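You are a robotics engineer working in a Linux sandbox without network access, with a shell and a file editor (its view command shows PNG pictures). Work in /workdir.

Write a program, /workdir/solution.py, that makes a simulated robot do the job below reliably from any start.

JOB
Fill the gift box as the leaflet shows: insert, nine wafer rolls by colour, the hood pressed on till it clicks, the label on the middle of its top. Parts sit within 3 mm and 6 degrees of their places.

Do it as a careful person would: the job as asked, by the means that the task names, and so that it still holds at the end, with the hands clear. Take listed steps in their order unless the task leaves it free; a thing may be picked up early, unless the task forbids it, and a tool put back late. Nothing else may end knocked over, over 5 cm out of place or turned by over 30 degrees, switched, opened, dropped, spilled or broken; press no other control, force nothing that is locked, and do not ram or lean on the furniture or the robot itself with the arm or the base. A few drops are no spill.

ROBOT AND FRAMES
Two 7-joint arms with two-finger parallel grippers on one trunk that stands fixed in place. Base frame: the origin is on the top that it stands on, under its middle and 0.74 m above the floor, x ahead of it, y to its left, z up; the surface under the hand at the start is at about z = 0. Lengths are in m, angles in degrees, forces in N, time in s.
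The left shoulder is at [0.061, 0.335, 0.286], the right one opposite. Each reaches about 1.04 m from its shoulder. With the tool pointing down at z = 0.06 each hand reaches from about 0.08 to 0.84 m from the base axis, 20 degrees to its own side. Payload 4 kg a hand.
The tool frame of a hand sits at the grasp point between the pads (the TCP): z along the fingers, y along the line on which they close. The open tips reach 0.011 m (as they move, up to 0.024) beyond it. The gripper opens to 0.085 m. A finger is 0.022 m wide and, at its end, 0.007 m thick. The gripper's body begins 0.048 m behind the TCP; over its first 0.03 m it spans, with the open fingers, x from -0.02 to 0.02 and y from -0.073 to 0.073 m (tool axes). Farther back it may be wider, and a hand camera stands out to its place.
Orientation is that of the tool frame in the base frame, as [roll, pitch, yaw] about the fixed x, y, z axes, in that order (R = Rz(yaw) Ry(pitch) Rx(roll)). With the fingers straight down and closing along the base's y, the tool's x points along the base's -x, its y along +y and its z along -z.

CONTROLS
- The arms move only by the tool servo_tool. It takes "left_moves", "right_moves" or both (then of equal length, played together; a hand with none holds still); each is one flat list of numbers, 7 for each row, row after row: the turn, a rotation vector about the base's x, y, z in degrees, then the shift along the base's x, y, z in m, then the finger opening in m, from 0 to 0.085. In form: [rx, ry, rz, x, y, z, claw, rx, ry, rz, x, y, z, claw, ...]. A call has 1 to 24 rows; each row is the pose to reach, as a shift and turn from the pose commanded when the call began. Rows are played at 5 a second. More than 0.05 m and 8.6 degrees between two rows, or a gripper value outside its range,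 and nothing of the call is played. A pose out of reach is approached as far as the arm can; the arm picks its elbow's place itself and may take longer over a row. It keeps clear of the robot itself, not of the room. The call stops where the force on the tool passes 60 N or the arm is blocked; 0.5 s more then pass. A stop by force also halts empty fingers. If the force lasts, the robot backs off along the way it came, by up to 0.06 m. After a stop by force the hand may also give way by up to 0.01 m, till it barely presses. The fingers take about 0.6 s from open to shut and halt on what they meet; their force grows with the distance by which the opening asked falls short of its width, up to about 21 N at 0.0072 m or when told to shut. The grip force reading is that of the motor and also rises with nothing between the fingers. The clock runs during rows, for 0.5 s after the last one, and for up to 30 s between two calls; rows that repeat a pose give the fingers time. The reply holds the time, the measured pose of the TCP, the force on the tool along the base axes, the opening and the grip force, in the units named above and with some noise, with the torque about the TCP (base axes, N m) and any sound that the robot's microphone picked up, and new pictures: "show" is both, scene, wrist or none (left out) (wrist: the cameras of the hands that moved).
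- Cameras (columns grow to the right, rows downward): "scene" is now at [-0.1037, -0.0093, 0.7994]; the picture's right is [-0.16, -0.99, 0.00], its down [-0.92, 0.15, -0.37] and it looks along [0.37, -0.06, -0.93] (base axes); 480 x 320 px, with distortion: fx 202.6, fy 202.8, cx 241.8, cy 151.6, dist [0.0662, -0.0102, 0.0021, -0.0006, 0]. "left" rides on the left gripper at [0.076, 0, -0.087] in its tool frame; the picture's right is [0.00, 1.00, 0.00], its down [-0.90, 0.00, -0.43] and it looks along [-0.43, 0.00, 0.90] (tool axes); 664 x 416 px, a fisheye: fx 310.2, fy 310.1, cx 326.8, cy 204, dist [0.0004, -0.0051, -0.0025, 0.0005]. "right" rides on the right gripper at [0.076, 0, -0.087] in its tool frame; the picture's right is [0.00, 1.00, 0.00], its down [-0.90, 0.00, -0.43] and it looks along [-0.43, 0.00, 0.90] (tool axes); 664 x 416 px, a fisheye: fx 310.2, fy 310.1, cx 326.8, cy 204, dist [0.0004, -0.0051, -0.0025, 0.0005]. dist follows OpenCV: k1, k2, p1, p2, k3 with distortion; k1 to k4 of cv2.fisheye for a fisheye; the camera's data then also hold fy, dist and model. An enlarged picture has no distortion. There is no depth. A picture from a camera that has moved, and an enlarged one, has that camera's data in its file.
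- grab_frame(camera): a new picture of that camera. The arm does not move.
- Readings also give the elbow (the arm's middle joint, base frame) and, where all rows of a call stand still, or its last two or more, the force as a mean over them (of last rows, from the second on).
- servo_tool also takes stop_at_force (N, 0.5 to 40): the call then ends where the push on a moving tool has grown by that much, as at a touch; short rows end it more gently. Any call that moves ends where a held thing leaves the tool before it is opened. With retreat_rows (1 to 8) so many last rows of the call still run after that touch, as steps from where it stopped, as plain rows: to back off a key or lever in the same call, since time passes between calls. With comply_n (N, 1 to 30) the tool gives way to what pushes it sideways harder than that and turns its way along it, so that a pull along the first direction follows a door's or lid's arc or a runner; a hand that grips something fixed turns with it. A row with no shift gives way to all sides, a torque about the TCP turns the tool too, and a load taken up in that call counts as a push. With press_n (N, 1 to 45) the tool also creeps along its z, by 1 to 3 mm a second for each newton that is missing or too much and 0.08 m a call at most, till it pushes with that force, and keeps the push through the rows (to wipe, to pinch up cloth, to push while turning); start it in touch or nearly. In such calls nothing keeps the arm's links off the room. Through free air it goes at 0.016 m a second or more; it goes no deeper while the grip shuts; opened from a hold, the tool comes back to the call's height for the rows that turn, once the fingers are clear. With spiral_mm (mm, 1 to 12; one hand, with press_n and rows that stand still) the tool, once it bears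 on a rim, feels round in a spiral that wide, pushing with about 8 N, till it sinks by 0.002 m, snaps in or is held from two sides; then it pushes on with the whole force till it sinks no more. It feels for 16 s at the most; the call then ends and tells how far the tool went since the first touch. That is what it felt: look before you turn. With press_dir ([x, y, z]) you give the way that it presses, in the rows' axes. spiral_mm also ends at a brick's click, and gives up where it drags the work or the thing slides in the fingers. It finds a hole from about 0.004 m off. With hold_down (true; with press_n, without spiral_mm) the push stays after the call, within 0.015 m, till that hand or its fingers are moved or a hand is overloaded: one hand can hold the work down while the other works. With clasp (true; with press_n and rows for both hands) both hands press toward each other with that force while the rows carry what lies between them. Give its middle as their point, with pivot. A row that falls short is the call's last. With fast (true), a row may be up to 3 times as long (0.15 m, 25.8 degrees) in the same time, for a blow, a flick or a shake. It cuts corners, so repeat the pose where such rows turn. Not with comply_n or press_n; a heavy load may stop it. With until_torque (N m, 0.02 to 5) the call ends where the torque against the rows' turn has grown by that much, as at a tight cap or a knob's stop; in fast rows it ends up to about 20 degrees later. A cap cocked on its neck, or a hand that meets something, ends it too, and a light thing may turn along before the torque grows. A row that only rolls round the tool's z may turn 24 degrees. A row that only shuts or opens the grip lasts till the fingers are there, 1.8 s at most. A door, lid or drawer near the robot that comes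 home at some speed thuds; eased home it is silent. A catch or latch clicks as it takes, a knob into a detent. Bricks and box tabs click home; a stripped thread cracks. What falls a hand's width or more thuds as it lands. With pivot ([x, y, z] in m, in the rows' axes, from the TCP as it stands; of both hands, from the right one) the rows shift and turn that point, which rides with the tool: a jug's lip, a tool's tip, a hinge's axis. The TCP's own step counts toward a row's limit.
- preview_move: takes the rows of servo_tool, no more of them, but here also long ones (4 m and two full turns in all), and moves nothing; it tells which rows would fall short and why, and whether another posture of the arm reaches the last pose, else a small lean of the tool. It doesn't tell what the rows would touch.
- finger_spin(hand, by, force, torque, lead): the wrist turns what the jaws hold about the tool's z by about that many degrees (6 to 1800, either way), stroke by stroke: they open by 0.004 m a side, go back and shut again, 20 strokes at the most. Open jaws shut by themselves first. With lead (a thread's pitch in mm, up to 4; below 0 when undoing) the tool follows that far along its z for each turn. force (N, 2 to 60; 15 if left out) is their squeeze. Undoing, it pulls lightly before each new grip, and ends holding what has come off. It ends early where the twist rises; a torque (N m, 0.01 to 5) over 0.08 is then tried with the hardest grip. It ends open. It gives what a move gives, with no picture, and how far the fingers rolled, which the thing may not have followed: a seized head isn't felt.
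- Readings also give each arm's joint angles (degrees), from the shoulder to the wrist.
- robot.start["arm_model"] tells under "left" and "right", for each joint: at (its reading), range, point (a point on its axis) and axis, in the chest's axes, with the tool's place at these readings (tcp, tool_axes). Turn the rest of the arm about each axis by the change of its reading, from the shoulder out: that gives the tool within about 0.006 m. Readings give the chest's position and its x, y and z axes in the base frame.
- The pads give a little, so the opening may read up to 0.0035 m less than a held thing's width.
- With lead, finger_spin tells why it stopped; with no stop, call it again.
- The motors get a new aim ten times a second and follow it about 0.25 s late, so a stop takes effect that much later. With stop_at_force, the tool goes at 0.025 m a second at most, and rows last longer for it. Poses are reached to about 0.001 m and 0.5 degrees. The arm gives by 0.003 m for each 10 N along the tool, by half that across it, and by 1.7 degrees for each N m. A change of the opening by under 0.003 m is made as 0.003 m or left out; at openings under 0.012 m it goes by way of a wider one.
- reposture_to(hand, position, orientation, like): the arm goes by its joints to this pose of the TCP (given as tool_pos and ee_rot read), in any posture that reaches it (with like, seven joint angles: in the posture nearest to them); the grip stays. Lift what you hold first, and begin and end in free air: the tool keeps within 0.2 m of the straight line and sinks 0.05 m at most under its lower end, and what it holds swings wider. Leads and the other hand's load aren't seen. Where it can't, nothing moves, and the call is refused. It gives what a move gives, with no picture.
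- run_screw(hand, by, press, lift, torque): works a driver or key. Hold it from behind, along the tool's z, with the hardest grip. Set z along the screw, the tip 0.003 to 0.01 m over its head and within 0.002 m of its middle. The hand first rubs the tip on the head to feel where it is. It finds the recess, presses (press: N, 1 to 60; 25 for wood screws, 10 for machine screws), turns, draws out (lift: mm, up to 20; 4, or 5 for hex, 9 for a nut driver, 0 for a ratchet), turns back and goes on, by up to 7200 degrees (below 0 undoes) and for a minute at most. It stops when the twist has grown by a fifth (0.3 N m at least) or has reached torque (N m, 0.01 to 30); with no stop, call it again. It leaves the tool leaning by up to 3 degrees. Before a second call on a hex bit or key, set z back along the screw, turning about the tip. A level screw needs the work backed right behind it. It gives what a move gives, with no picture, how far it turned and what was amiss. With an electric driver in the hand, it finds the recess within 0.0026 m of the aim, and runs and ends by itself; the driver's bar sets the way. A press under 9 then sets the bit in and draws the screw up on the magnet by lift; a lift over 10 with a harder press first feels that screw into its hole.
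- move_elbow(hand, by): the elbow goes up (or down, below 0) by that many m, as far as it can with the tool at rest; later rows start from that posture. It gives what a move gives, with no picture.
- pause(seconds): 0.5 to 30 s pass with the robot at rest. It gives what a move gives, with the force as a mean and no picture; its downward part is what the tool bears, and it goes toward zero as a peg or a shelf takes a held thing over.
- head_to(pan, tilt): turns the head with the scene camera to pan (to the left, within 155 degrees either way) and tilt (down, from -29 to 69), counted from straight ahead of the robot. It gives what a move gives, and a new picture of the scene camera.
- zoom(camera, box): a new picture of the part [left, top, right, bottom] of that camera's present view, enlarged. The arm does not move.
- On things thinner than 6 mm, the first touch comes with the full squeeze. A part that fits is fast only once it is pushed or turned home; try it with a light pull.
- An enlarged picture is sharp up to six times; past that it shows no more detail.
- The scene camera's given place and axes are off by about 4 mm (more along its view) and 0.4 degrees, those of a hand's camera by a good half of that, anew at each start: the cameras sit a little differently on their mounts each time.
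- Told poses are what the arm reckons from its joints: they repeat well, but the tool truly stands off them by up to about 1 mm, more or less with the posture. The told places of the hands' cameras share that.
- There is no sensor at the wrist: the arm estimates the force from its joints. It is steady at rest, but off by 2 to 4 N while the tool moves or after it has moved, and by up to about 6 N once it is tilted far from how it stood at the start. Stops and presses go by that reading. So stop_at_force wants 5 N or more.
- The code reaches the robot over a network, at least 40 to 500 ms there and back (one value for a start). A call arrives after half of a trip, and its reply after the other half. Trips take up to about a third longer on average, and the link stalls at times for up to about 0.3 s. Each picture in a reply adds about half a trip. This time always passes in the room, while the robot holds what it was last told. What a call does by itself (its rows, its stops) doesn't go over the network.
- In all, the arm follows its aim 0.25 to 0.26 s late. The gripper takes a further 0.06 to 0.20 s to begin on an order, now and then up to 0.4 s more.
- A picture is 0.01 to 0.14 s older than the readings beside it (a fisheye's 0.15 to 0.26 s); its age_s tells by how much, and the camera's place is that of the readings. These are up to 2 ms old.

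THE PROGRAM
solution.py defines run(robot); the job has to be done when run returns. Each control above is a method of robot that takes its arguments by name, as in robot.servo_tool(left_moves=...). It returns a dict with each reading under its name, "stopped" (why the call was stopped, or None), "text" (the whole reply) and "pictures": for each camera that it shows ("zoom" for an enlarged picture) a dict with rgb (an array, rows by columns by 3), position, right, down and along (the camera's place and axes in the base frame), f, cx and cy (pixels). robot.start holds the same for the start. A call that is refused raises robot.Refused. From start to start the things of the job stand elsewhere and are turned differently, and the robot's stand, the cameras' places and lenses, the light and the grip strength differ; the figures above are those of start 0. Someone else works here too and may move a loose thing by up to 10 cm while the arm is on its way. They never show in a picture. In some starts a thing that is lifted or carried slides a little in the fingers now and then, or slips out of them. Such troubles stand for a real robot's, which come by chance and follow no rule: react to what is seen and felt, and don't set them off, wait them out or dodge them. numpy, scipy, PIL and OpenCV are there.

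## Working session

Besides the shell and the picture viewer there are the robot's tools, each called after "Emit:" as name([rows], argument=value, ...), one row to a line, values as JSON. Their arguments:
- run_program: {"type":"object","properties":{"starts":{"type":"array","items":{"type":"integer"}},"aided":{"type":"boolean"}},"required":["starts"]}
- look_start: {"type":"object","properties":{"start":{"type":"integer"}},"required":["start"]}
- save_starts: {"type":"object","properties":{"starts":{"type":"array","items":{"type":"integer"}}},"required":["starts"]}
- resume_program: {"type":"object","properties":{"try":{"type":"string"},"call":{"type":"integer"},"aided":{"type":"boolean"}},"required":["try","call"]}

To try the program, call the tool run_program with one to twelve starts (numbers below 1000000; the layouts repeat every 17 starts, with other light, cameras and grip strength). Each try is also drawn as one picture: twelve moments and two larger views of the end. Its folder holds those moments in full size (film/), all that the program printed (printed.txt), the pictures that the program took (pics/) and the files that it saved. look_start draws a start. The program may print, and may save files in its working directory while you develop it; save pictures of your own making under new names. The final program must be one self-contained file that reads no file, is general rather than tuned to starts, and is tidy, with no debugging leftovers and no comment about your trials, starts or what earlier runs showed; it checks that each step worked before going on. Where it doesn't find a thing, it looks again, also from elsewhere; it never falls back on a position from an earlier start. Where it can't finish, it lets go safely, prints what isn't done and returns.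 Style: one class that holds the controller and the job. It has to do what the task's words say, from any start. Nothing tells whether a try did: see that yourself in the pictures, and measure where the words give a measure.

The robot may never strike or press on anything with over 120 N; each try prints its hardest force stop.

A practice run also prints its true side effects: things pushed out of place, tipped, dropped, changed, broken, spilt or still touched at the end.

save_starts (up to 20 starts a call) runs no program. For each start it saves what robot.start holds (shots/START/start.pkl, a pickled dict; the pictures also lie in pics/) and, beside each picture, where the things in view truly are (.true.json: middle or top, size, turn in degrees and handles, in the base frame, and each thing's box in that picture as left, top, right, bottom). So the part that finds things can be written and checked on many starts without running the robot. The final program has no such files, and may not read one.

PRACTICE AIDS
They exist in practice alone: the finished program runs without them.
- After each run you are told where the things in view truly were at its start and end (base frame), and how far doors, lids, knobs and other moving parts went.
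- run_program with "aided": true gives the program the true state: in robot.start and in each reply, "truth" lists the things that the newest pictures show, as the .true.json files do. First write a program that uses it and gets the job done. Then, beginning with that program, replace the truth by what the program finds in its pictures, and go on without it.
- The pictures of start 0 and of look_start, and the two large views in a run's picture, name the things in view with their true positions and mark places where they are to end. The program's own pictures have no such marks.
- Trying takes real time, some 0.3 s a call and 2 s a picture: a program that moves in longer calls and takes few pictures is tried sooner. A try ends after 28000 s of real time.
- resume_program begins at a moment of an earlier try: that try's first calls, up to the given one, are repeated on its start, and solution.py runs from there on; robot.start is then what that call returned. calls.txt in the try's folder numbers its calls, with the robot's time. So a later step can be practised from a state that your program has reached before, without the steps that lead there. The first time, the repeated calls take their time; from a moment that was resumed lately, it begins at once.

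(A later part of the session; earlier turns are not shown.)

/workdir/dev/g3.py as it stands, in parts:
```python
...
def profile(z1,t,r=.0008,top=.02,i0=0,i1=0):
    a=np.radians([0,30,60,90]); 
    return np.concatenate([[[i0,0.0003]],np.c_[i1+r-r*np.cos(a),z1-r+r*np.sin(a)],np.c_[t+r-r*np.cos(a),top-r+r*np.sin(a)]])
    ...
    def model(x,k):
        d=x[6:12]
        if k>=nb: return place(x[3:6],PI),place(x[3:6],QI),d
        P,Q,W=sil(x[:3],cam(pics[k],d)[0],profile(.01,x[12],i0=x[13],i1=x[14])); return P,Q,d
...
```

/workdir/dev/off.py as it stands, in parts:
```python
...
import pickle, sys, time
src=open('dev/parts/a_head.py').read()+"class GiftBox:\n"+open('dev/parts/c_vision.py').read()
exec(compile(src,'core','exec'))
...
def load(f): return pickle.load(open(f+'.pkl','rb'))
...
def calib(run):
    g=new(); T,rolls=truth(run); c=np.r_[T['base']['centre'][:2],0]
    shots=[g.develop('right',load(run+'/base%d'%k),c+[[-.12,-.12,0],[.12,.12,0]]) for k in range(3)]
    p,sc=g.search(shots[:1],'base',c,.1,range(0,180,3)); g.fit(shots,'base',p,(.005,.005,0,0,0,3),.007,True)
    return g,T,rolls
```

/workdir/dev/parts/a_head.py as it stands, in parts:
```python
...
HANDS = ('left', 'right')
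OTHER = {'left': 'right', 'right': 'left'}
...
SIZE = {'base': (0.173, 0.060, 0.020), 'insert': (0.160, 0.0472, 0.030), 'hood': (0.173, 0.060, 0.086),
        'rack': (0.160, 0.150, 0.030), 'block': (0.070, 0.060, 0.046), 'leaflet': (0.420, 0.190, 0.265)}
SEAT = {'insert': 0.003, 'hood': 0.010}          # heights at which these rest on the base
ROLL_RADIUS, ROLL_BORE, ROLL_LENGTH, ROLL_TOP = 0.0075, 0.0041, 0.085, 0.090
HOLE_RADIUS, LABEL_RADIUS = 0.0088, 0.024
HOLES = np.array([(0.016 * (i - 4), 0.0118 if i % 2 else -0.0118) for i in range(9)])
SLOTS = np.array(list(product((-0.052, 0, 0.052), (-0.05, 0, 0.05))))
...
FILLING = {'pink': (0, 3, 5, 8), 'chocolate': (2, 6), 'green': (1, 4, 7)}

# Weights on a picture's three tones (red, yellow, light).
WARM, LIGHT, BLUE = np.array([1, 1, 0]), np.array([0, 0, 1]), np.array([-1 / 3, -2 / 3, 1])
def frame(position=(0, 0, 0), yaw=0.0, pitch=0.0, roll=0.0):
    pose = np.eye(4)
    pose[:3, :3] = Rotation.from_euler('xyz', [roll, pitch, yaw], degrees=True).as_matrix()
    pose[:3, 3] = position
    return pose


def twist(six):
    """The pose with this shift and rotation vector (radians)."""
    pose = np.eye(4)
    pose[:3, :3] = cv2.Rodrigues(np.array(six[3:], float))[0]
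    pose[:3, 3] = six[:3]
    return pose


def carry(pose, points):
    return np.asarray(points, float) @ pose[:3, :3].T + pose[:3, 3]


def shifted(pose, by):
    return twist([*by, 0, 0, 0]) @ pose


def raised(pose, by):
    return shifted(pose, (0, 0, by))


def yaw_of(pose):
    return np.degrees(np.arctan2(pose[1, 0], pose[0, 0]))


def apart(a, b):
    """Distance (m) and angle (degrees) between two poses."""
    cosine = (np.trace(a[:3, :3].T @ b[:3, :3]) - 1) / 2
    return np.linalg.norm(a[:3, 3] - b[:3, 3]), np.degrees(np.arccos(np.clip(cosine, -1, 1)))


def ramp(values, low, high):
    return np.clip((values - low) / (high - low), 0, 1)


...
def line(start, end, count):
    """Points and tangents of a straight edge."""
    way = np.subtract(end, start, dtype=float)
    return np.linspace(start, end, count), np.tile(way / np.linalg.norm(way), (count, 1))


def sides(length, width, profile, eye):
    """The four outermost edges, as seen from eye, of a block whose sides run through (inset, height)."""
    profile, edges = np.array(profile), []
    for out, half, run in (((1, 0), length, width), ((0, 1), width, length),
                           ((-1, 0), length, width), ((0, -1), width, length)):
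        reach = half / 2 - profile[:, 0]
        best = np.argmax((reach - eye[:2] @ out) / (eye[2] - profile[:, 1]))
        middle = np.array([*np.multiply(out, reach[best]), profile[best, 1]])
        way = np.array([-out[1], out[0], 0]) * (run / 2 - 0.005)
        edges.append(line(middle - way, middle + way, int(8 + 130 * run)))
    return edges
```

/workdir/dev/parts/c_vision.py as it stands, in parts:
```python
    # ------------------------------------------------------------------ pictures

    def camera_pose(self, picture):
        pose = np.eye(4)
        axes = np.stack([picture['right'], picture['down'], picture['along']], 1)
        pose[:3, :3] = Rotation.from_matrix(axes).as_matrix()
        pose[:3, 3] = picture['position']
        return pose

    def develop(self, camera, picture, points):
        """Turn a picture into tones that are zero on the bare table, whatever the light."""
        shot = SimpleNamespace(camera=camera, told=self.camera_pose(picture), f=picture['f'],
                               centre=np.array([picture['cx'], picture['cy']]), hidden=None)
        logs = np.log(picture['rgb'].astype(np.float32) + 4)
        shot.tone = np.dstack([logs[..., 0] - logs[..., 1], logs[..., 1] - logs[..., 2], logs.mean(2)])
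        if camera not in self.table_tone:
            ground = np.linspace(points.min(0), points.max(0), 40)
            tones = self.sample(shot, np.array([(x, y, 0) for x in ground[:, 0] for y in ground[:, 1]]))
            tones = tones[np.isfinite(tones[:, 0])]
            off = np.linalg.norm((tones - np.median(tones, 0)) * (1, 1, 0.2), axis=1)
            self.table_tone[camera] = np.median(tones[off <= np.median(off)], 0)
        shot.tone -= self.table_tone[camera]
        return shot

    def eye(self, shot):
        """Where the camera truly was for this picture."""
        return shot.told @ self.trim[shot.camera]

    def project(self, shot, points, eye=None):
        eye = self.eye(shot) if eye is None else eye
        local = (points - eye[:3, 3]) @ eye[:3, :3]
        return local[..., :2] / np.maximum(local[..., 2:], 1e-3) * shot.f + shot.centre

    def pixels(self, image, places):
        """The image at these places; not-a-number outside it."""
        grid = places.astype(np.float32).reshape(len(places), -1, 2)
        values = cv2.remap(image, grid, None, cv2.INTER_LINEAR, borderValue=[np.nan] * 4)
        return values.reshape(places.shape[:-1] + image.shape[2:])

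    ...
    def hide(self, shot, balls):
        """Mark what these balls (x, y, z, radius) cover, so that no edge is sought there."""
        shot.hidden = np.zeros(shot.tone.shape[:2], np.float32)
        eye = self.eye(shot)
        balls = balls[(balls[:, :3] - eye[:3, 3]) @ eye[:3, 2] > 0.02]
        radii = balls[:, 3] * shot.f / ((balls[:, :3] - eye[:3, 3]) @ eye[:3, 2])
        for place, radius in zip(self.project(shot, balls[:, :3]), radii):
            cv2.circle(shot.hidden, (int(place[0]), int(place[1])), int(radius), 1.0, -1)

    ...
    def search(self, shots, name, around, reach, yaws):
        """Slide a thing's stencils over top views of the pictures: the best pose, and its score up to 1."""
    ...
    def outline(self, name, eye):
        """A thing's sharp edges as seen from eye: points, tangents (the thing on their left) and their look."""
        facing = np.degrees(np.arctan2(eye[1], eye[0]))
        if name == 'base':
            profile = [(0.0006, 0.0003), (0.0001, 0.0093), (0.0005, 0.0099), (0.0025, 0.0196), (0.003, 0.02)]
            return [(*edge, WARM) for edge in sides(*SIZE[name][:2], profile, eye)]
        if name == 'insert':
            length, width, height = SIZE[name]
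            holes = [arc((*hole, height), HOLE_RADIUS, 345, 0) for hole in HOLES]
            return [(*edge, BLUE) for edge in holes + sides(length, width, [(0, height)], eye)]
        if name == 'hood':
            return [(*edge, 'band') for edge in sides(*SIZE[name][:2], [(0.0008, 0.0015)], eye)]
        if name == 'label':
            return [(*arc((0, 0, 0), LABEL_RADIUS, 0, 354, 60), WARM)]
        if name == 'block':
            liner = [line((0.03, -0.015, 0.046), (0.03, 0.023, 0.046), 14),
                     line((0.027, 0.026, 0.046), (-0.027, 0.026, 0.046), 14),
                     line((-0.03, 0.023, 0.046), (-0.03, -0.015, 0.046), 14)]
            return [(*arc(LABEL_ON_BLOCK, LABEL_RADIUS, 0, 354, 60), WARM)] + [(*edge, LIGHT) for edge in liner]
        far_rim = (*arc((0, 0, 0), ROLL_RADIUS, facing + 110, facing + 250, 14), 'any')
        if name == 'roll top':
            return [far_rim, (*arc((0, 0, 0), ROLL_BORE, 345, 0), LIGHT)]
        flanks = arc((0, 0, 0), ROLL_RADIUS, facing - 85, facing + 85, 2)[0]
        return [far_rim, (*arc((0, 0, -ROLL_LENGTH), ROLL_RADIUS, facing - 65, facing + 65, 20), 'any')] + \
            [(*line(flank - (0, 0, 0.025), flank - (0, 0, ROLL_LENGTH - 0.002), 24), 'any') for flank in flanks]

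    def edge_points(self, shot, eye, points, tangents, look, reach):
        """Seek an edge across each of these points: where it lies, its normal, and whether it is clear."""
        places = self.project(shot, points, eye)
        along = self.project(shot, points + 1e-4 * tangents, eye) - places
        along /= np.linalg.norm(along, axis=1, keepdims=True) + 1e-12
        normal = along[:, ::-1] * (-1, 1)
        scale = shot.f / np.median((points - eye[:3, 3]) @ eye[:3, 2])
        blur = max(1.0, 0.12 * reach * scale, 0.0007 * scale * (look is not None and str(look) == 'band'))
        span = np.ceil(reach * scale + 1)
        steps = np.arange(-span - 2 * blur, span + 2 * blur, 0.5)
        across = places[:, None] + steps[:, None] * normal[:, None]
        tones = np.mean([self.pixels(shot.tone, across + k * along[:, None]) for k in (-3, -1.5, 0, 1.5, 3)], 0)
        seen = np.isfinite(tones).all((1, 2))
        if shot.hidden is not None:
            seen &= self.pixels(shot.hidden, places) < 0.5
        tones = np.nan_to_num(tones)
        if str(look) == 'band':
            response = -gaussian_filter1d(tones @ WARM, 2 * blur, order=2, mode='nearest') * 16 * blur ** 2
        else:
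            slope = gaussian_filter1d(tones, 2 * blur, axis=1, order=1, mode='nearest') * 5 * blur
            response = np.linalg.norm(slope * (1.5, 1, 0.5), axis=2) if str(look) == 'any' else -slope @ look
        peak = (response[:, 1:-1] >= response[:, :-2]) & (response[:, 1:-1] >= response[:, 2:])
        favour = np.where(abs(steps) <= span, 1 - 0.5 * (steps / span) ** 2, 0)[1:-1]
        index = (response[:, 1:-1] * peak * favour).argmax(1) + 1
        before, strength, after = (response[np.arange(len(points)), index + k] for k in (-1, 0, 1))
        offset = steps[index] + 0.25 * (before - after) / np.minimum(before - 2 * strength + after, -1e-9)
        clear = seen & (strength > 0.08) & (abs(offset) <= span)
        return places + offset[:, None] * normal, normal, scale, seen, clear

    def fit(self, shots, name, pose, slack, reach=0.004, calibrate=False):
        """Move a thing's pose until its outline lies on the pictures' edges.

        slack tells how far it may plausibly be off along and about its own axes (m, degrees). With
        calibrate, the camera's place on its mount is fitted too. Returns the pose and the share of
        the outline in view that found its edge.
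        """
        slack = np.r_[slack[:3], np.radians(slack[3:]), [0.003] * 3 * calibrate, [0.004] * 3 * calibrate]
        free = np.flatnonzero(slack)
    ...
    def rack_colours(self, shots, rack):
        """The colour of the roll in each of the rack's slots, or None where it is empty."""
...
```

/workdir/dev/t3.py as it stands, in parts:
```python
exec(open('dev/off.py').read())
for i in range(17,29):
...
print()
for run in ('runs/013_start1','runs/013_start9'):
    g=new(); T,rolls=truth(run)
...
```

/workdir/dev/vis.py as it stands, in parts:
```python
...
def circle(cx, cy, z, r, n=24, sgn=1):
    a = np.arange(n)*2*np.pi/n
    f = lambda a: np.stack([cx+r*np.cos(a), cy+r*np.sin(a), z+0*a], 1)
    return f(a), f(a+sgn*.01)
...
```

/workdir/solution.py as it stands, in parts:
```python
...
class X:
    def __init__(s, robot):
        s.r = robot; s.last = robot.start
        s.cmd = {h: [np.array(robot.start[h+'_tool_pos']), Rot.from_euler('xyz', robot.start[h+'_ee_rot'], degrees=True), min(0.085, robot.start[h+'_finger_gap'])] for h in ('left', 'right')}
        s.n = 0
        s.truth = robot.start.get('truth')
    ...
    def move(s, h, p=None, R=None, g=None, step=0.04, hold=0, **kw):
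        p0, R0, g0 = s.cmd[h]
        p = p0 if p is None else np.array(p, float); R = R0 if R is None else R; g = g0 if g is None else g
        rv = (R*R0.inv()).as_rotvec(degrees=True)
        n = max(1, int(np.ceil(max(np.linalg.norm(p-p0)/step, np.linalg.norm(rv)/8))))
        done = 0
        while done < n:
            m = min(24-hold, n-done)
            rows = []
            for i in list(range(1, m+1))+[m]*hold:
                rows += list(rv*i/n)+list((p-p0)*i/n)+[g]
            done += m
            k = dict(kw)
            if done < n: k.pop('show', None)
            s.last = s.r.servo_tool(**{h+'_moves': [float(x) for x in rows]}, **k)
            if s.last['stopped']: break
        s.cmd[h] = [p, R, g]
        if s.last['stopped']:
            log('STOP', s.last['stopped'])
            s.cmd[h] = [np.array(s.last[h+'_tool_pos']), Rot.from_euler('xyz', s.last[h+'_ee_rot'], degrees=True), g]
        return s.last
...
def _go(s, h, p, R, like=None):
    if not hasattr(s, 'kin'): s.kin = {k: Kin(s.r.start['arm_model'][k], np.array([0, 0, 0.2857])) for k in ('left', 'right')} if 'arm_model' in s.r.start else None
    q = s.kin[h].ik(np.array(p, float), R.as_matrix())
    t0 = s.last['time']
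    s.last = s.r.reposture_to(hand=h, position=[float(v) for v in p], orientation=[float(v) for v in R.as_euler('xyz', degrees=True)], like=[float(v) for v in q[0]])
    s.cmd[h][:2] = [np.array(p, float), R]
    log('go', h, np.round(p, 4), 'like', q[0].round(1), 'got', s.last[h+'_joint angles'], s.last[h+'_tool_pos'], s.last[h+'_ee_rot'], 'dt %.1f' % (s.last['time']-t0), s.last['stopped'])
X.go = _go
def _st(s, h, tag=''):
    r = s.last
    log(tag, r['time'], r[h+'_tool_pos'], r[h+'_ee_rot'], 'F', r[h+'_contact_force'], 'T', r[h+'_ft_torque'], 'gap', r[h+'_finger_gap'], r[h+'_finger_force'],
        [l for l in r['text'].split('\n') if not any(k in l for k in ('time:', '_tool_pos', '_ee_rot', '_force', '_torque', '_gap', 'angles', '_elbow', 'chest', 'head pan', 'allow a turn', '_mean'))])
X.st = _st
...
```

View /workdir/pics/m.png

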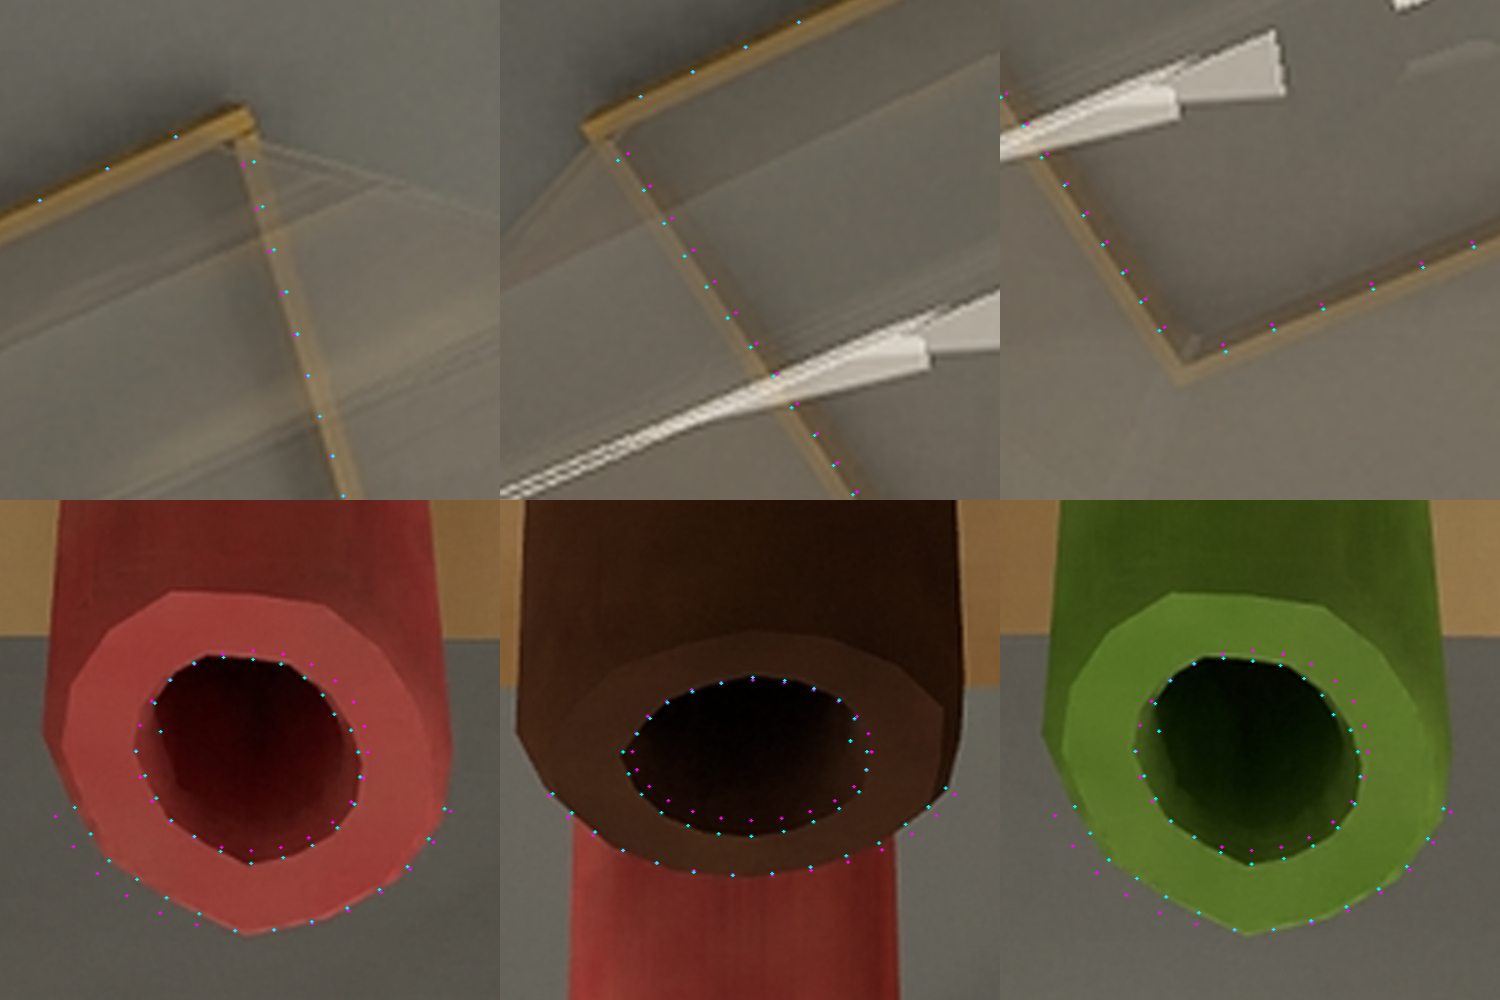

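```bash
cd /workdir && python - <<'EOF'
p='dev/parts/a_head.py'; s=open(p).read()
s=s.replace('''def sides(length, width, profile, eye):
    """The four outermost edges, as seen from eye, of a block whose sides run through (inset, height)."""''','''def sides(length, width, profile, eye, sense=1):
    """The four outermost (sense -1: innermost) edges, seen from eye, of sides through (inset, height)."""''')
s=s.replace("np.argmax((reach - eye[:2] @ out) / (eye[2] - profile[:, 1]))","np.argmax(sense * (reach - eye[:2] @ out) / (eye[2] - profile[:, 1]))")
s=s.replace("way = np.array([-out[1], out[0], 0]) * (run / 2 - 0.005)","way = np.array([-out[1], out[0], 0]) * sense * (run / 2 - 0.005)")
s=s.replace("0.0075, 0.0041, 0.085","0.0072, 0.0041, 0.085")
s=s.replace("HOLE_RADIUS, LABEL","BAND=[0,0.002,0,0.003]\nHOLE_RADIUS, LABEL")
open(p,'w').write(s)
p='dev/parts/c_vision.py'; s=open(p).read()
s=s.replace("""            return [(*edge, 'band') for edge in sides(*SIZE[name][:2], [(0.0008, 0.0015)], eye)]
""","""            return [(*edge, WARM) for inset, sense in ((BAND[0], 1), (BAND[1], -1))
                    for edge in sides(*SIZE[name][:2], [(inset, BAND[2]), (inset, BAND[3])], eye, sense)]
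""")
s=s.replace("blur = max(1.0, 0.12 * reach * scale, 0.0007 * scale * (look is not None and str(look) == 'band'))","blur = max(1.0, 0.12 * reach * scale)")
s=s.replace("""        tones = np.nan_to_num(tones)
        if str(look) == 'band':
            response = -gaussian_filter1d(tones @ WARM, 2 * blur, order=2, mode='nearest') * 16 * blur ** 2
        else:
            slope = gaussian_filter1d(tones, 2 * blur, axis=1, order=1, mode='nearest') * 5 * blur
            response = np.linalg.norm(slope * (1.5, 1, 0.5), axis=2) if str(look) == 'any' else -slope @ look
""","""        slope = 5 * blur * gaussian_filter1d(np.nan_to_num(tones), 2 * blur, axis=1, order=1, mode='nearest')
        response = np.linalg.norm(slope * (1.5, 1, 0.5), axis=2) if look is None else -slope @ look
""")
s=s.replace("'any')","None)").replace("(strength > 0.08)","(strength > 0.05)")
s=s.replace("points, tangents (the thing on their left) and their look.\"\"\"","points, tangents, and the tone that falls to their right.\"\"\"")
open(p,'w').write(s)
EOF
cat > dev/t4.py <<'EOF'
exec(open('dev/off.py').read())
data=[]
for run in ('runs/013_start1','runs/013_start9'):
    g,T,rolls=calib(run)
    shots=[g.develop('right',load(run+'/hood%d'%k),None) for k in range(3)]
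    p,sc=g.search(shots[:1],'hood',np.r_[T['hood']['centre'][:2],0],.1,range(0,180,2)); data.append((g,shots,p))
BAND[:]=[-.0005,.002,0,.004]
for it in range(3):
    A=[];b=[]
    for j,(g,shots,p) in enumerate(data):
      for s in shots:
        p2,sh=g.fit([s],'hood',p,(.005,.005,0.0007,0,0,3),.003); eye=g.eye(s); e=carry(np.linalg.inv(p2),eye[:3,3])
        if it==2: print('%.2f'%sh,p2[:3,3]*1000,round(yaw_of(p2),2))
        def pr(): return [g.project(s,carry(p2,o[0])) for o in g.outline('hood',e)]
        u0=pr(); J=[]
        for k in (0,1,3): BAND[k]+=1e-5; J.append(pr()); BAND[k]-=1e-5
        for i,(pts,tan,look) in enumerate(g.outline('hood',e)):
            f,n,sc,seen,clear=g.edge_points(s,eye,carry(p2,pts),tan@p2[:3,:3].T,look,.001)
            if clear.sum()<4: continue
            b.append(np.median(((f-u0[i])*n).sum(1)[clear])/sc); A.append([np.median(((Jk[i]-u0[i])*n).sum(1))/sc/1e-5 for Jk in J])
    x=np.linalg.lstsq(np.array(A),np.array(b),rcond=None)[0]; BAND[0]+=x[0];BAND[1]+=x[1];BAND[3]+=x[2]; print(np.array(BAND)*1000,np.std(b-np.array(A)@x)*1000)
EOF
python dev/t4.py
```

```text
[-0.02  1.53  0.    4.81] 0.3152280514315496
[-0.04  1.52  0.    4.79] 0.20027790412151136
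0.93 [375.78 116.35  -0.47] 109.6
0.79 [375.82 116.33  -0.45] 109.6
0.64 [375.64 116.9   -0.77] 109.71
0.98 [305.22 105.28   0.  ] 79.46
0.94 [305.52 105.35   0.75] 79.39
0.80 [305.29 105.06   0.17] 79.49
[-0.06  1.5   0.    4.77] 0.20213265242625755
```

```bash
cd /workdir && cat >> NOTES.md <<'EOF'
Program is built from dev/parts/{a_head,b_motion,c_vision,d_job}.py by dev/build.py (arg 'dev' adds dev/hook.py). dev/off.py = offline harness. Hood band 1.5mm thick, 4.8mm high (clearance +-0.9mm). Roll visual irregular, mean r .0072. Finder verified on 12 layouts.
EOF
python - <<'EOF'
p='dev/parts/a_head.py'; s=open(p).read()
s=s.replace("BAND=[0,0.002,0,0.003]\n","")
s=s.replace("""# Weights on a picture's""","""OPEN = 0.085
DOWN = np.diag([-1.0, 1.0, -1.0, 1.0])           # fingers down, closing along y, the camera toward -x
CEILING = 0.10                                   # nothing on the table but the leaflet is higher
PARK = {'left': ((0.27, 0.51, 0.36), 220), 'right': ((0.32, -0.34, 0.40), 180)}

# Weights on a picture's""")
s=s.replace('''def ramp(''','''def blend(a, b, share):
    """The pose part of the way from a to b."""
    turn = cv2.Rodrigues(b[:3, :3] @ a[:3, :3].T)[0].ravel()
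    pose = twist([0, 0, 0, *(share * turn)]) @ a
    pose[:3, 3] = a[:3, 3] + share * (b[:3, 3] - a[:3, 3])
    return pose


def chain(start, end, radius, count):
    """A row of balls (x, y, z, radius)."""
    return np.c_[np.linspace(start, end, count), np.full(count, radius)]


def moved(pose, balls):
    return np.c_[carry(pose, balls[:, :3]), balls[:, 3]]


def ramp(''')
open(p,'w').write(s)
p='dev/parts/c_vision.py'; s=open(p).read()
s=s.replace("((BAND[0], 1), (BAND[1], -1))","((0, 1), (0.0015, -1))").replace("[(inset, BAND[2]), (inset, BAND[3])]","[(inset, 0), (inset, 0.0048)]")
s=s.replace('''    def develop(self''','''    def look(self, camera, points):
        """An enlarged picture that takes in these points, as far as the camera sees them."""
        lens = self.lens[camera]
        eye = self.camera_pose(lens) if camera == 'scene' else self.tool(camera) @ self.mount[camera]
        local = carry(np.linalg.inv(eye), points)
        off = np.hypot(local[:, 0], local[:, 1]) + 1e-9
        angle = np.arctan2(off, local[:, 2])
        spread = angle if lens.get('model') == 'fisheye' else np.tan(angle) * (1 + lens['dist'][0] * np.tan(angle) ** 2)
        size = np.array(lens['rgb'].shape[1::-1])
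        places = np.clip(local[:, :2] * (lens['f'] * spread / off)[:, None] + (lens['cx'], lens['cy']), 0, size)
        span = np.minimum(max(np.ptp(places, axis=0).max() + 8, size[0] / 6), size)
        corner = np.clip((places.min(0) + places.max(0) - span) / 2, 0, size - span)
        reply = self.robot.zoom(camera=camera, box=[int(v) for v in (*corner, *(corner + span))])
        shot = self.develop(camera, reply['pictures']['zoom'], points)
        if camera != 'scene':
            self.hide(shot, moved(self.tool(camera), self.hand_balls(self.reading[camera + '_finger_gap'])[:FINGERS]))
        return shot

    def develop(self''')
s=s.replace("""centre=np.array([picture['cx'], picture['cy']]), hidden=None)
        logs = np.log(picture['rgb'].astype(np.float32) + 4)
""","""centre=np.array([picture['cx'], picture['cy']]))
        logs = np.log(picture['rgb'].astype(np.float32) + 4)
        shot.hidden = np.zeros(logs.shape[:2], np.float32)
""")
s=s.replace("""        shot.hidden = np.zeros(shot.tone.shape[:2], np.float32)
        eye = self.eye(shot)""","""        eye = self.eye(shot)""")
s=s.replace("""        seen = np.isfinite(tones).all((1, 2))
        if shot.hidden is not None:
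            seen &= self.pixels(shot.hidden, places) < 0.5
""","""        seen = np.isfinite(tones).all((1, 2)) & (self.pixels(shot.hidden, places) < 0.5)
""")
open(p,'w').write(s)
EOF
sed -i "s/^CEILING = /FINGERS = 48                                     # so many of a hand's balls stand for its fingers\nCEILING = /" dev/parts/a_head.py
cat > dev/parts/b_motion.py <<'EOF'
class GiftBox:
    """The controller and the job. A step that can't go on raises RuntimeError."""

    def __init__(self, robot):
        self.robot = robot
        self.reading = dict(robot.start)
        self.lens = dict(robot.start['pictures'])
        self.mount = {hand: np.linalg.inv(self.tool(hand)) @ self.camera_pose(self.lens[hand]) for hand in HANDS}
        self.trim = {camera: np.eye(4) for camera in self.lens}
        self.table_tone = {}
        self.arm = {hand: self.straighten(robot.start['arm_model'][hand]) for hand in HANDS}
        self.claw = {hand: min(self.reading[hand + '_finger_gap'], OPEN) for hand in HANDS}
        self.load = {hand: np.zeros((0, 4)) for hand in HANDS}
        self.at = {}
        self.calibrated = set()
        self.done = []
        self.filled = set()
        self.stock = []

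    # ------------------------------------------------------------------ the arms' geometry

    def tool(self, hand):
        roll, pitch, yaw = self.reading[hand + '_ee_rot']
        return frame(self.reading[hand + '_tool_pos'], yaw, pitch, roll)

    def joints(self, hand):
        return np.array(self.reading[hand + '_joint angles'], float)

    def straighten(self, model):
        """The arm's points, axes and tool with every joint at zero, when it stands straight up."""
        points = np.array([*model['point'], model['tcp']]) + self.reading['chest position']
        axes, tool = np.array(model['axis'], float), np.array(model['tool_axes']).T
        axes /= np.linalg.norm(axes, axis=1, keepdims=True)
        for i in range(6, -1, -1):
            turn = cv2.Rodrigues(-np.radians(model['at'][i]) * axes[i])[0]
            points[i + 1:] = (points[i + 1:] - points[i]) @ turn.T + points[i]
            axes[i + 1:], tool = axes[i + 1:] @ turn.T, turn @ tool
        return SimpleNamespace(points=points, axes=axes, tool=Rotation.from_matrix(tool).as_matrix(),
                               limits=np.array(model['range']), shoulder=np.r_[points[0, :2], points[1, 2]])

    def forward(self, hand, joints):
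        """The elbow's place and the tool's pose at these joint angles."""
        arm = self.arm[hand]
        points, tool = arm.points.copy(), np.eye(4)
        tool[:3, :3] = arm.tool
        for i in range(6, -1, -1):
            turn = cv2.Rodrigues(np.radians(joints[i]) * arm.axes[i])[0]
            points[i + 1:] = (points[i + 1:] - points[i]) @ turn.T + points[i]
            tool[:3, :3] = turn @ tool[:3, :3]
        tool[:3, 3] = points[7]
        return points[3], tool

    def inverse(self, hand, pose):
        """Joint angles for a pose, with the elbow straight above the line from shoulder to wrist."""
        arm = self.arm[hand]
        upper, fore, wrist = np.diff(arm.points[1::2, 2])
        aside = arm.points[5, 1] - arm.points[0, 1]
        x, y, z = pose[:3, 3] - wrist * pose[:3, 2] - arm.shoulder
        out = np.sqrt(max(x * x + y * y - aside * aside, 1e-9))
        cosine = (out * out + z * z - upper * upper - fore * fore) / (2 * upper * fore)
        if abs(cosine) > 0.96 or out < 0.06:
            return []
        swing, bend = np.arctan2(y, x) - np.arctan2(aside, out), np.arccos(cosine)
        lean = np.arctan2(out, z) - np.arctan2(fore * np.sin(bend), upper + fore * cosine)
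        rest = frame(yaw=np.degrees(swing), pitch=np.degrees(lean + bend))[:3, :3].T @ pose[:3, :3] @ arm.tool.T
        a, b, c = np.arctan2(rest[1, 2], rest[0, 2]), np.arccos(np.clip(rest[2, 2], -1, 1)), np.arctan2(rest[2, 1], -rest[2, 0])
        answers = [(np.degrees([swing, lean, 0, bend, *twists]) * np.round(arm.axes.sum(1)) + 180) % 360 - 180
                   for twists in ((a, b, c), (a + np.pi, -b, c + np.pi))]
        margin = np.array([20, 5, 0, 3, 10, 4, 4])
        return [q for q in answers if (q > arm.limits[:, 0] + margin).all() and (q < arm.limits[:, 1] - margin).all()]

    def tip(self, claw):
        """How far the finger tips reach beyond the TCP at this opening."""
        return np.interp(claw, (0.016, 0.047, 0.06, OPEN), (0.024, 0.0213, 0.019, 0.011))

    def pinch(self, place, yaw, lean, claw):
        """The tool pose with the finger tips at a place, the wrist leaning toward the camera's side."""
        return place @ frame(yaw=yaw, pitch=-lean) @ DOWN @ frame((0, 0, -self.tip(claw)))

    def hand_balls(self, claw):
        """Balls that cover the hand in the tool frame: fingers, knuckles, body, camera and wrist."""
        stations = ((0.004, 0.004), (0.009, 0.0045), (0.016, 0.006), (0.023, 0.007), (0.030, 0.007), (0.037, 0.008),
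                    (0.046, 0.010), (0.056, 0.012))
        knuckle = 0.04 + 0.12 * claw
        return np.array(
            [(x * max(0.011 - radius, 0.004), side * (claw / 2 + radius), self.tip(claw) - back, radius)
             for back, radius in stations for side in (-1, 1) for x in (-1, 0, 1)]
            + [(0, side * knuckle, z, 0.021) for side in (-1, 1) for z in (-0.062, -0.08)]
            + [(0, 0, -0.095, 0.04), (0, 0, -0.13, 0.043), (0.076, 0, -0.097, 0.03), (0.05, 0, -0.125, 0.025)]
            + [(0, 0, z, 0.048) for z in (-0.17, -0.215, -0.26, -0.31)])

    def arm_balls(self, hand, joints, claw):
        """Balls that cover the load, the hand and the arm, in that order."""
        elbow, tool = self.forward(hand, joints)
        shoulder = self.arm[hand].shoulder
        return np.r_[moved(tool, np.r_[self.load[hand], self.hand_balls(claw)]),
                     chain(carry(tool, (0, 0, -0.31)), elbow, 0.05, 6),
                     chain(elbow, 0.6 * shoulder + 0.4 * elbow, 0.055, 5)]

    def obstacles(self):
        """Boxes to keep clear of: the pose of each one's middle and its half sizes."""
        boxes = {'table': (frame((0, 0, -1)), (3, 3, 1)), 'mast': (frame((-0.02, 0, 0)), (0.06, 0.035, 0.9))}
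        for hand in HANDS:
            boxes[hand] = (frame(self.arm[hand].shoulder * (1, 1, 0)), (0.045, 0.045, 0.33))
        for name in ('base', 'insert', 'hood', 'rack', 'block'):
            if name in self.at:
                boxes[name] = (self.at[name], np.multiply(SIZE[name], (0.5, 0.5, 1)))
        if any(self.stock):
            boxes['stock'] = (self.at['rack'], (0.061, 0.061, ROLL_TOP))
        if self.filled:
            boxes['filling'] = (self.at['base'], (0.075, 0.023, ROLL_TOP))
        if 'leaflet' in self.at:
            slope = self.at['leaflet'] @ frame((0, -0.095, 0), roll=-22) @ frame((0, 0.04, 0))
            boxes['leaflet'] = (slope, (0.215, 0.04, 0.3))
        # The room's side wall isn't measured, so the arms stay near the things and their own stands.
        edge = min([-0.49] + [pose[1, 3] - 0.3 for name, pose in self.at.items() if name == 'rack'])
        boxes['wall'] = (frame((0, edge - 1, 0)), (3, 1, 3))
        return boxes

    def gaps(self, hand, joints, claw, touch=(), rival=None):
        """The arm's distance from each obstacle and from the other arm. Fingers and load may touch some."""
        balls, near = self.arm_balls(hand, joints, claw), len(self.load[hand]) + FINGERS
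        gaps = []
        for name, (pose, half) in self.obstacles().items():
            part = balls[near:] if name in touch else balls
            outside = np.maximum(abs((part[:, :3] - pose[:3, 3]) @ pose[:3, :3]) - half, 0)
            gaps.append((np.linalg.norm(outside, axis=1) - part[:, 3]).min())
        other = OTHER[hand]
        rival = self.arm_balls(other, self.joints(other), self.claw[other]) if rival is None else rival
        far = rival[len(self.load[other]) + FINGERS:]
        between = np.linalg.norm(balls[:, None, :3] - far[:, :3], axis=2) - balls[:, 3:] - far[:, 3]
        return np.array(gaps + [between.min()])

    def posture(self, hand, pose, claw, touch=(), rival=None):
        """The best joint angles for a pose, after a cost that grows as reach and room get tight."""
        best = (np.inf, None)
        for joints in self.inverse(hand, pose):
            gaps = self.gaps(hand, joints, claw, touch, rival)
            cost = 40 * (ramp(gaps, 0.04, 0) ** 2).sum() + 1000 * (gaps < 0.002).sum() + 0.04 * abs(joints[4]) \
                + 0.5 * max(0, 25 - abs(joints[5])) + 0.5 * max(0, 45 - joints[3]) + 0.5 * max(0, joints[3] - 136) \
                + 0.3 * max(0, abs(joints[6]) - 160)
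            if cost < best[0]:
                best = (cost, joints)
        return best

    def aloft(self, hand, pose, claw):
        """The pose, raised till hand and load pass over everything on the table."""
        balls = moved(pose, np.r_[self.load[hand], self.hand_balls(claw)])
        return raised(pose, max(0, CEILING + 0.025 - (balls[:, 2] - balls[:, 3]).min()))

    def effort(self, hand, pose, claw, touch=(), rival=None, rise=0.12):
        """The cost of working at a pose that is approached from straight above."""
        cost, joints = self.posture(hand, pose, claw, touch, rival)
        if joints is None:
            return np.inf
        above = [q for q in self.inverse(hand, raised(pose, rise)) if abs(q - joints).max() < 70]
        return cost + (0 if above else np.inf)

    # ------------------------------------------------------------------ moving

    def call(self, control, **arguments):
        reply = getattr(self.robot, control)(**arguments)
        self.reading.update(reply)
        return reply

    def move(self, hand, *poses, claw=None, step=0.035, rest=2, **options):
        """Take the tool through poses in straight lines. Returns why it stopped short, or None."""
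        self.claw[hand] = self.claw[hand] if claw is None else claw
        path = [self.tool(hand)]
        for pose in poses:
            distance, angle = apart(path[-1], pose)
            count = int(max(distance / step, angle / 7)) + 1
            path += [blend(path[-1], pose, (i + 1) / count) for i in range(count)]
        path += [path[-1]] * rest
        for first in range(0, len(path) - 1, 24):
            start, rows = path[first], []
            for pose in path[first + 1:first + 25]:
                rows += [*Rotation.from_matrix(pose[:3, :3] @ start[:3, :3].T).as_rotvec(degrees=True),
                         *(pose[:3, 3] - start[:3, 3]), self.claw[hand]]
            reply = self.call('servo_tool', **{hand + '_moves': [float(v) for v in rows]}, **options)
            if reply['stopped']:
                return reply['stopped']
        return None

    def glide(self, hand, *poses, **options):
        """A move through free air, which has to arrive."""
        stopped = self.move(hand, *poses, **options)
        if stopped or (poses and apart(self.tool(hand), poses[-1])[0] > 0.006):
            raise RuntimeError(f'the {hand} hand did not get through: {stopped or "out of reach"}')

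    def grip(self, hand, claw):
        self.move(hand, claw=claw, rest=5)

    def rise(self, hand):
        high = self.aloft(hand, self.tool(hand), self.claw[hand])
        if apart(high, self.tool(hand))[0] > 0.004:
            self.glide(hand, high, step=0.025, rest=0)

    def swing(self, hand, pose, joints, splits=2):
        """Go by the joints to a pose, in halves if the robot refuses the whole way."""
        angles = Rotation.from_matrix(pose[:3, :3]).as_euler('xyz', degrees=True)
        try:
            reply = self.call('reposture_to', hand=hand, position=pose[:3, 3].tolist(),
                              orientation=angles.tolist(), like=joints.tolist())
        except self.robot.Refused as refusal:
            if not splits:
                raise RuntimeError(f'the {hand} arm finds no way: {refusal}') from refusal
            halfway = (self.joints(hand) + joints) / 2
            self.swing(hand, self.forward(hand, halfway)[1], halfway, splits - 1)
            return self.swing(hand, pose, joints, splits - 1)
        if reply['stopped']:
            raise RuntimeError(f'the {hand} arm was stopped: {reply["stopped"]}')

    def headroom(self, hand, route):
        """The least room that the arm has on a way through these joint angles."""
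        room = np.inf
        for start, end in zip(route, route[1:]):
            for joints in np.linspace(start, end, int(abs(end - start).max() / 8) + 3)[1:]:
                balls = self.arm_balls(hand, joints, self.claw[hand])
                room = min(room, self.gaps(hand, joints, self.claw[hand]).min(),
                           (balls[:, 2] - balls[:, 3]).min() - CEILING + 0.01)
        return room

    def travel(self, hand, pose, like):
        """Go by the joints to a pose high over the table, by a detour where the direct way is tight."""
        def stop_at(place, near):
            answers = self.inverse(hand, place)
            return (place, min(answers, key=lambda q: abs(q - near).sum())) if answers else None

        here, now, goal = self.tool(hand), self.joints(hand), stop_at(pose, like)
        if goal is None:
            raise RuntimeError(f'the {hand} arm does not reach')
        routes = [[goal]] + [[stop_at(raised(here, by), now), stop_at(raised(pose, by), like), goal]
                             for by in (0.05, 0.12, 0.22)]
        for share, turn in product((0.5, 0.2, 0.8), (0, 90, -90)):
            middle = now + share * (goal[1] - now)
            middle[1:] = 0, 0, 85, 0, 90, np.clip(middle[6] + turn, -170, 170)
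            routes.append([(self.forward(hand, middle)[1], middle), goal])
        best = (-np.inf, None)
        for route in filter(all, routes):
            room = self.headroom(hand, [now] + [joints for _, joints in route])
            if room > best[0] + 0.003:
                best = (room, route)
            if best[0] > 0.018:
                break
        if best[0] < 0.002:
            raise RuntimeError(f'the {hand} arm has no free way')
        for place, joints in best[1]:
            self.swing(hand, place, joints)

    def go(self, hand, pose, claw=None, touch=()):
        """Up, over and down to a pose."""
        claw = self.claw[hand] if claw is None else claw
        joints = self.posture(hand, pose, claw, touch)[1]
        if joints is None:
            raise RuntimeError(f'the {hand} arm does not reach')
        self.rise(hand)
        if abs(claw - self.claw[hand]) > 0.003:
            self.move(hand, claw=claw, rest=1)
        self.travel(hand, self.aloft(hand, pose, claw), joints)
        self.glide(hand, pose, step=0.025)

    def park(self, hand):
        place, yaw = PARK[hand]
        pose = frame(place, yaw) @ DOWN
        if apart(self.tool(hand), pose)[0] > 0.02:
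            self.go(hand, pose)

EOF
cat > dev/parts/d_job.py <<'EOF'
    # ------------------------------------------------------------------ knowing where things are

    def corners(self, name, pose, margin):
        length, width, height = SIZE[name]
        height = 0.02 if name == 'hood' else height
        return carry(pose, list(product((-length / 2 - margin, length / 2 + margin),
                                        (-width / 2 - margin, width / 2 + margin), (0, height))))

    def roll_balls(self, top):
        return moved(top, chain((0, 0, -0.002), (0, 0, 0.008 - ROLL_LENGTH), 0.0088, 14))

    def hole(self, index):
        """The pose of a hole's mouth."""
        return self.at['insert'] @ frame((*HOLES[index], SIZE['insert'][2]))

    def hide_box_contents(self, shot, name):
        for index in self.filled:
            self.hide(shot, moved(self.hole(index), chain((0, 0, 0.012), (0, 0, 0.056), 0.0105, 9)))

    def survey(self):
        """Find everything that still lies on the table with the head camera, the arms out of its way."""
        for hand in HANDS:
            self.park(hand)
        wanted = {'base': range(0, 180, 3), 'insert': range(0, 360, 3), 'hood': range(0, 180, 2),
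                  'rack': range(-135, -45, 3), 'block': range(0, 360, 6)}
        for pan, tilt in ((0, 60), (15, 66), (-15, 54)):
            self.lens['scene'] = self.call('head_to', pan=pan, tilt=tilt)['pictures']['scene']
            shots = [self.look('scene', np.array(list(product((0.08, 0.56), (y - 0.24, y + 0.24), (0,)))))
                     for y in (0, -0.34, 0.34)]
            for name, yaws in list(wanted.items()):
                pose, score = self.search(shots, name, (0.31, 0, 0), (0.23, 0.5), yaws)
                if score > SURE[name]:
                    self.at[name] = pose
                    del wanted[name]
                    if name == 'rack':
                        self.stock = self.rack_colours(shots, pose)
            if 'leaflet' not in self.at:
                shot = self.look('scene', np.array(list(product((0.35, 0.8), (-0.45, 0.45), (0,)))))
                self.at['leaflet'] = self.search([shot], 'leaflet', (0.62, 0, 0), (0.2, 0.3), range(-123, -56, 3))[0]
            if not wanted:
                return
        raise RuntimeError('not found: ' + ', '.join(wanted))

    def measure(self, hand, name, shot=None, wide=True):
        """Measure a thing that stands on the table from where the hand is. Returns whether it was seen."""
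        guess = self.at[name]
        near = shot or self.look(hand, self.corners(name, guess, 0.025))
        for reach, turn in ((0.03, 12), (0.13, 180 if name in ('insert', 'block') else 90))[:1 + wide]:
            shot = near if reach < 0.1 else self.look(hand, self.corners(name, guess, 0.12))
            yaws = yaw_of(guess) + np.arange(-turn, turn + 1, 2 if name == 'hood' else 3)
            pose, score = self.search([shot], name, guess[:3, 3], reach, yaws)
            if score < 0.8 * SURE[name]:
                continue
            share = 1
            if name == 'rack':
                self.stock = self.rack_colours([shot], pose)
            else:
                pose, share = self.fit([shot], name, pose, (0.005, 0.005, 0, 0, 0, 3))
            if share > (0.4 if name == 'hood' else 0.65):
                self.at[name] = pose
                return True
        return False

    def view_from_above(self, hand, name, height=0.15, twists=(0, 60, -60, 120, -120)):
        """Bring the hand's camera over a thing; twists are the wrist's angles to choose from."""
        place = self.at[name][:3, 3] * (1, 1, 0)
        heading = np.degrees(np.arctan2(*(place - self.arm[hand].shoulder)[1::-1]))
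        views = [frame(place + (0, 0, z), heading + 180 + turn) @ DOWN
                 for z in (height, height + 0.07) for turn in twists]
        costs = [self.effort(hand, view, OPEN, rise=0) + rank for rank, view in enumerate(views)]
        self.go(hand, views[int(np.argmin(costs))], OPEN)

    def calibrate(self, hand):
        """Fit the camera's true place on the hand from three views of the base."""
        self.park(OTHER[hand])
        for _ in range(3):
            shots, places = [], []
            for turn, height in ((0, 0.19), (120, 0.14), (-120, 0.14)):
                self.view_from_above(hand, 'base', height, (turn, turn + 20, turn - 20))
                shots.append(self.look(hand, self.corners('base', self.at['base'], 0.03)))
                if not self.measure(hand, 'base', shots[-1]):
                    raise RuntimeError('the base is not where it was')
                places.append(self.at['base'])
            if max(apart(places[0], place)[0] for place in places) < 0.015:
                self.at['base'], share = self.fit(shots, 'base', places[0], (0.005, 0.005, 0, 0, 0, 3), 0.007, True)
                if share > 0.8:
                    return self.calibrated.add(hand)
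        raise RuntimeError(f'the {hand} camera could not be calibrated')

    def measure_box(self, hand, shot):
        """Measure the base, and the insert in it, in a picture. Returns whether they were seen."""
        if 'insert' not in self.done:
            return self.measure(hand, 'base', shot)
        inside = np.linalg.inv(self.at['base']) @ self.at['insert']
        self.hide_box_contents(shot, 'insert')
        pose, share = self.fit([shot], 'insert', self.at['insert'], (0.003, 0.003, 0.0005, 0, 0, 1.5))
        if share < 0.7:
            return False
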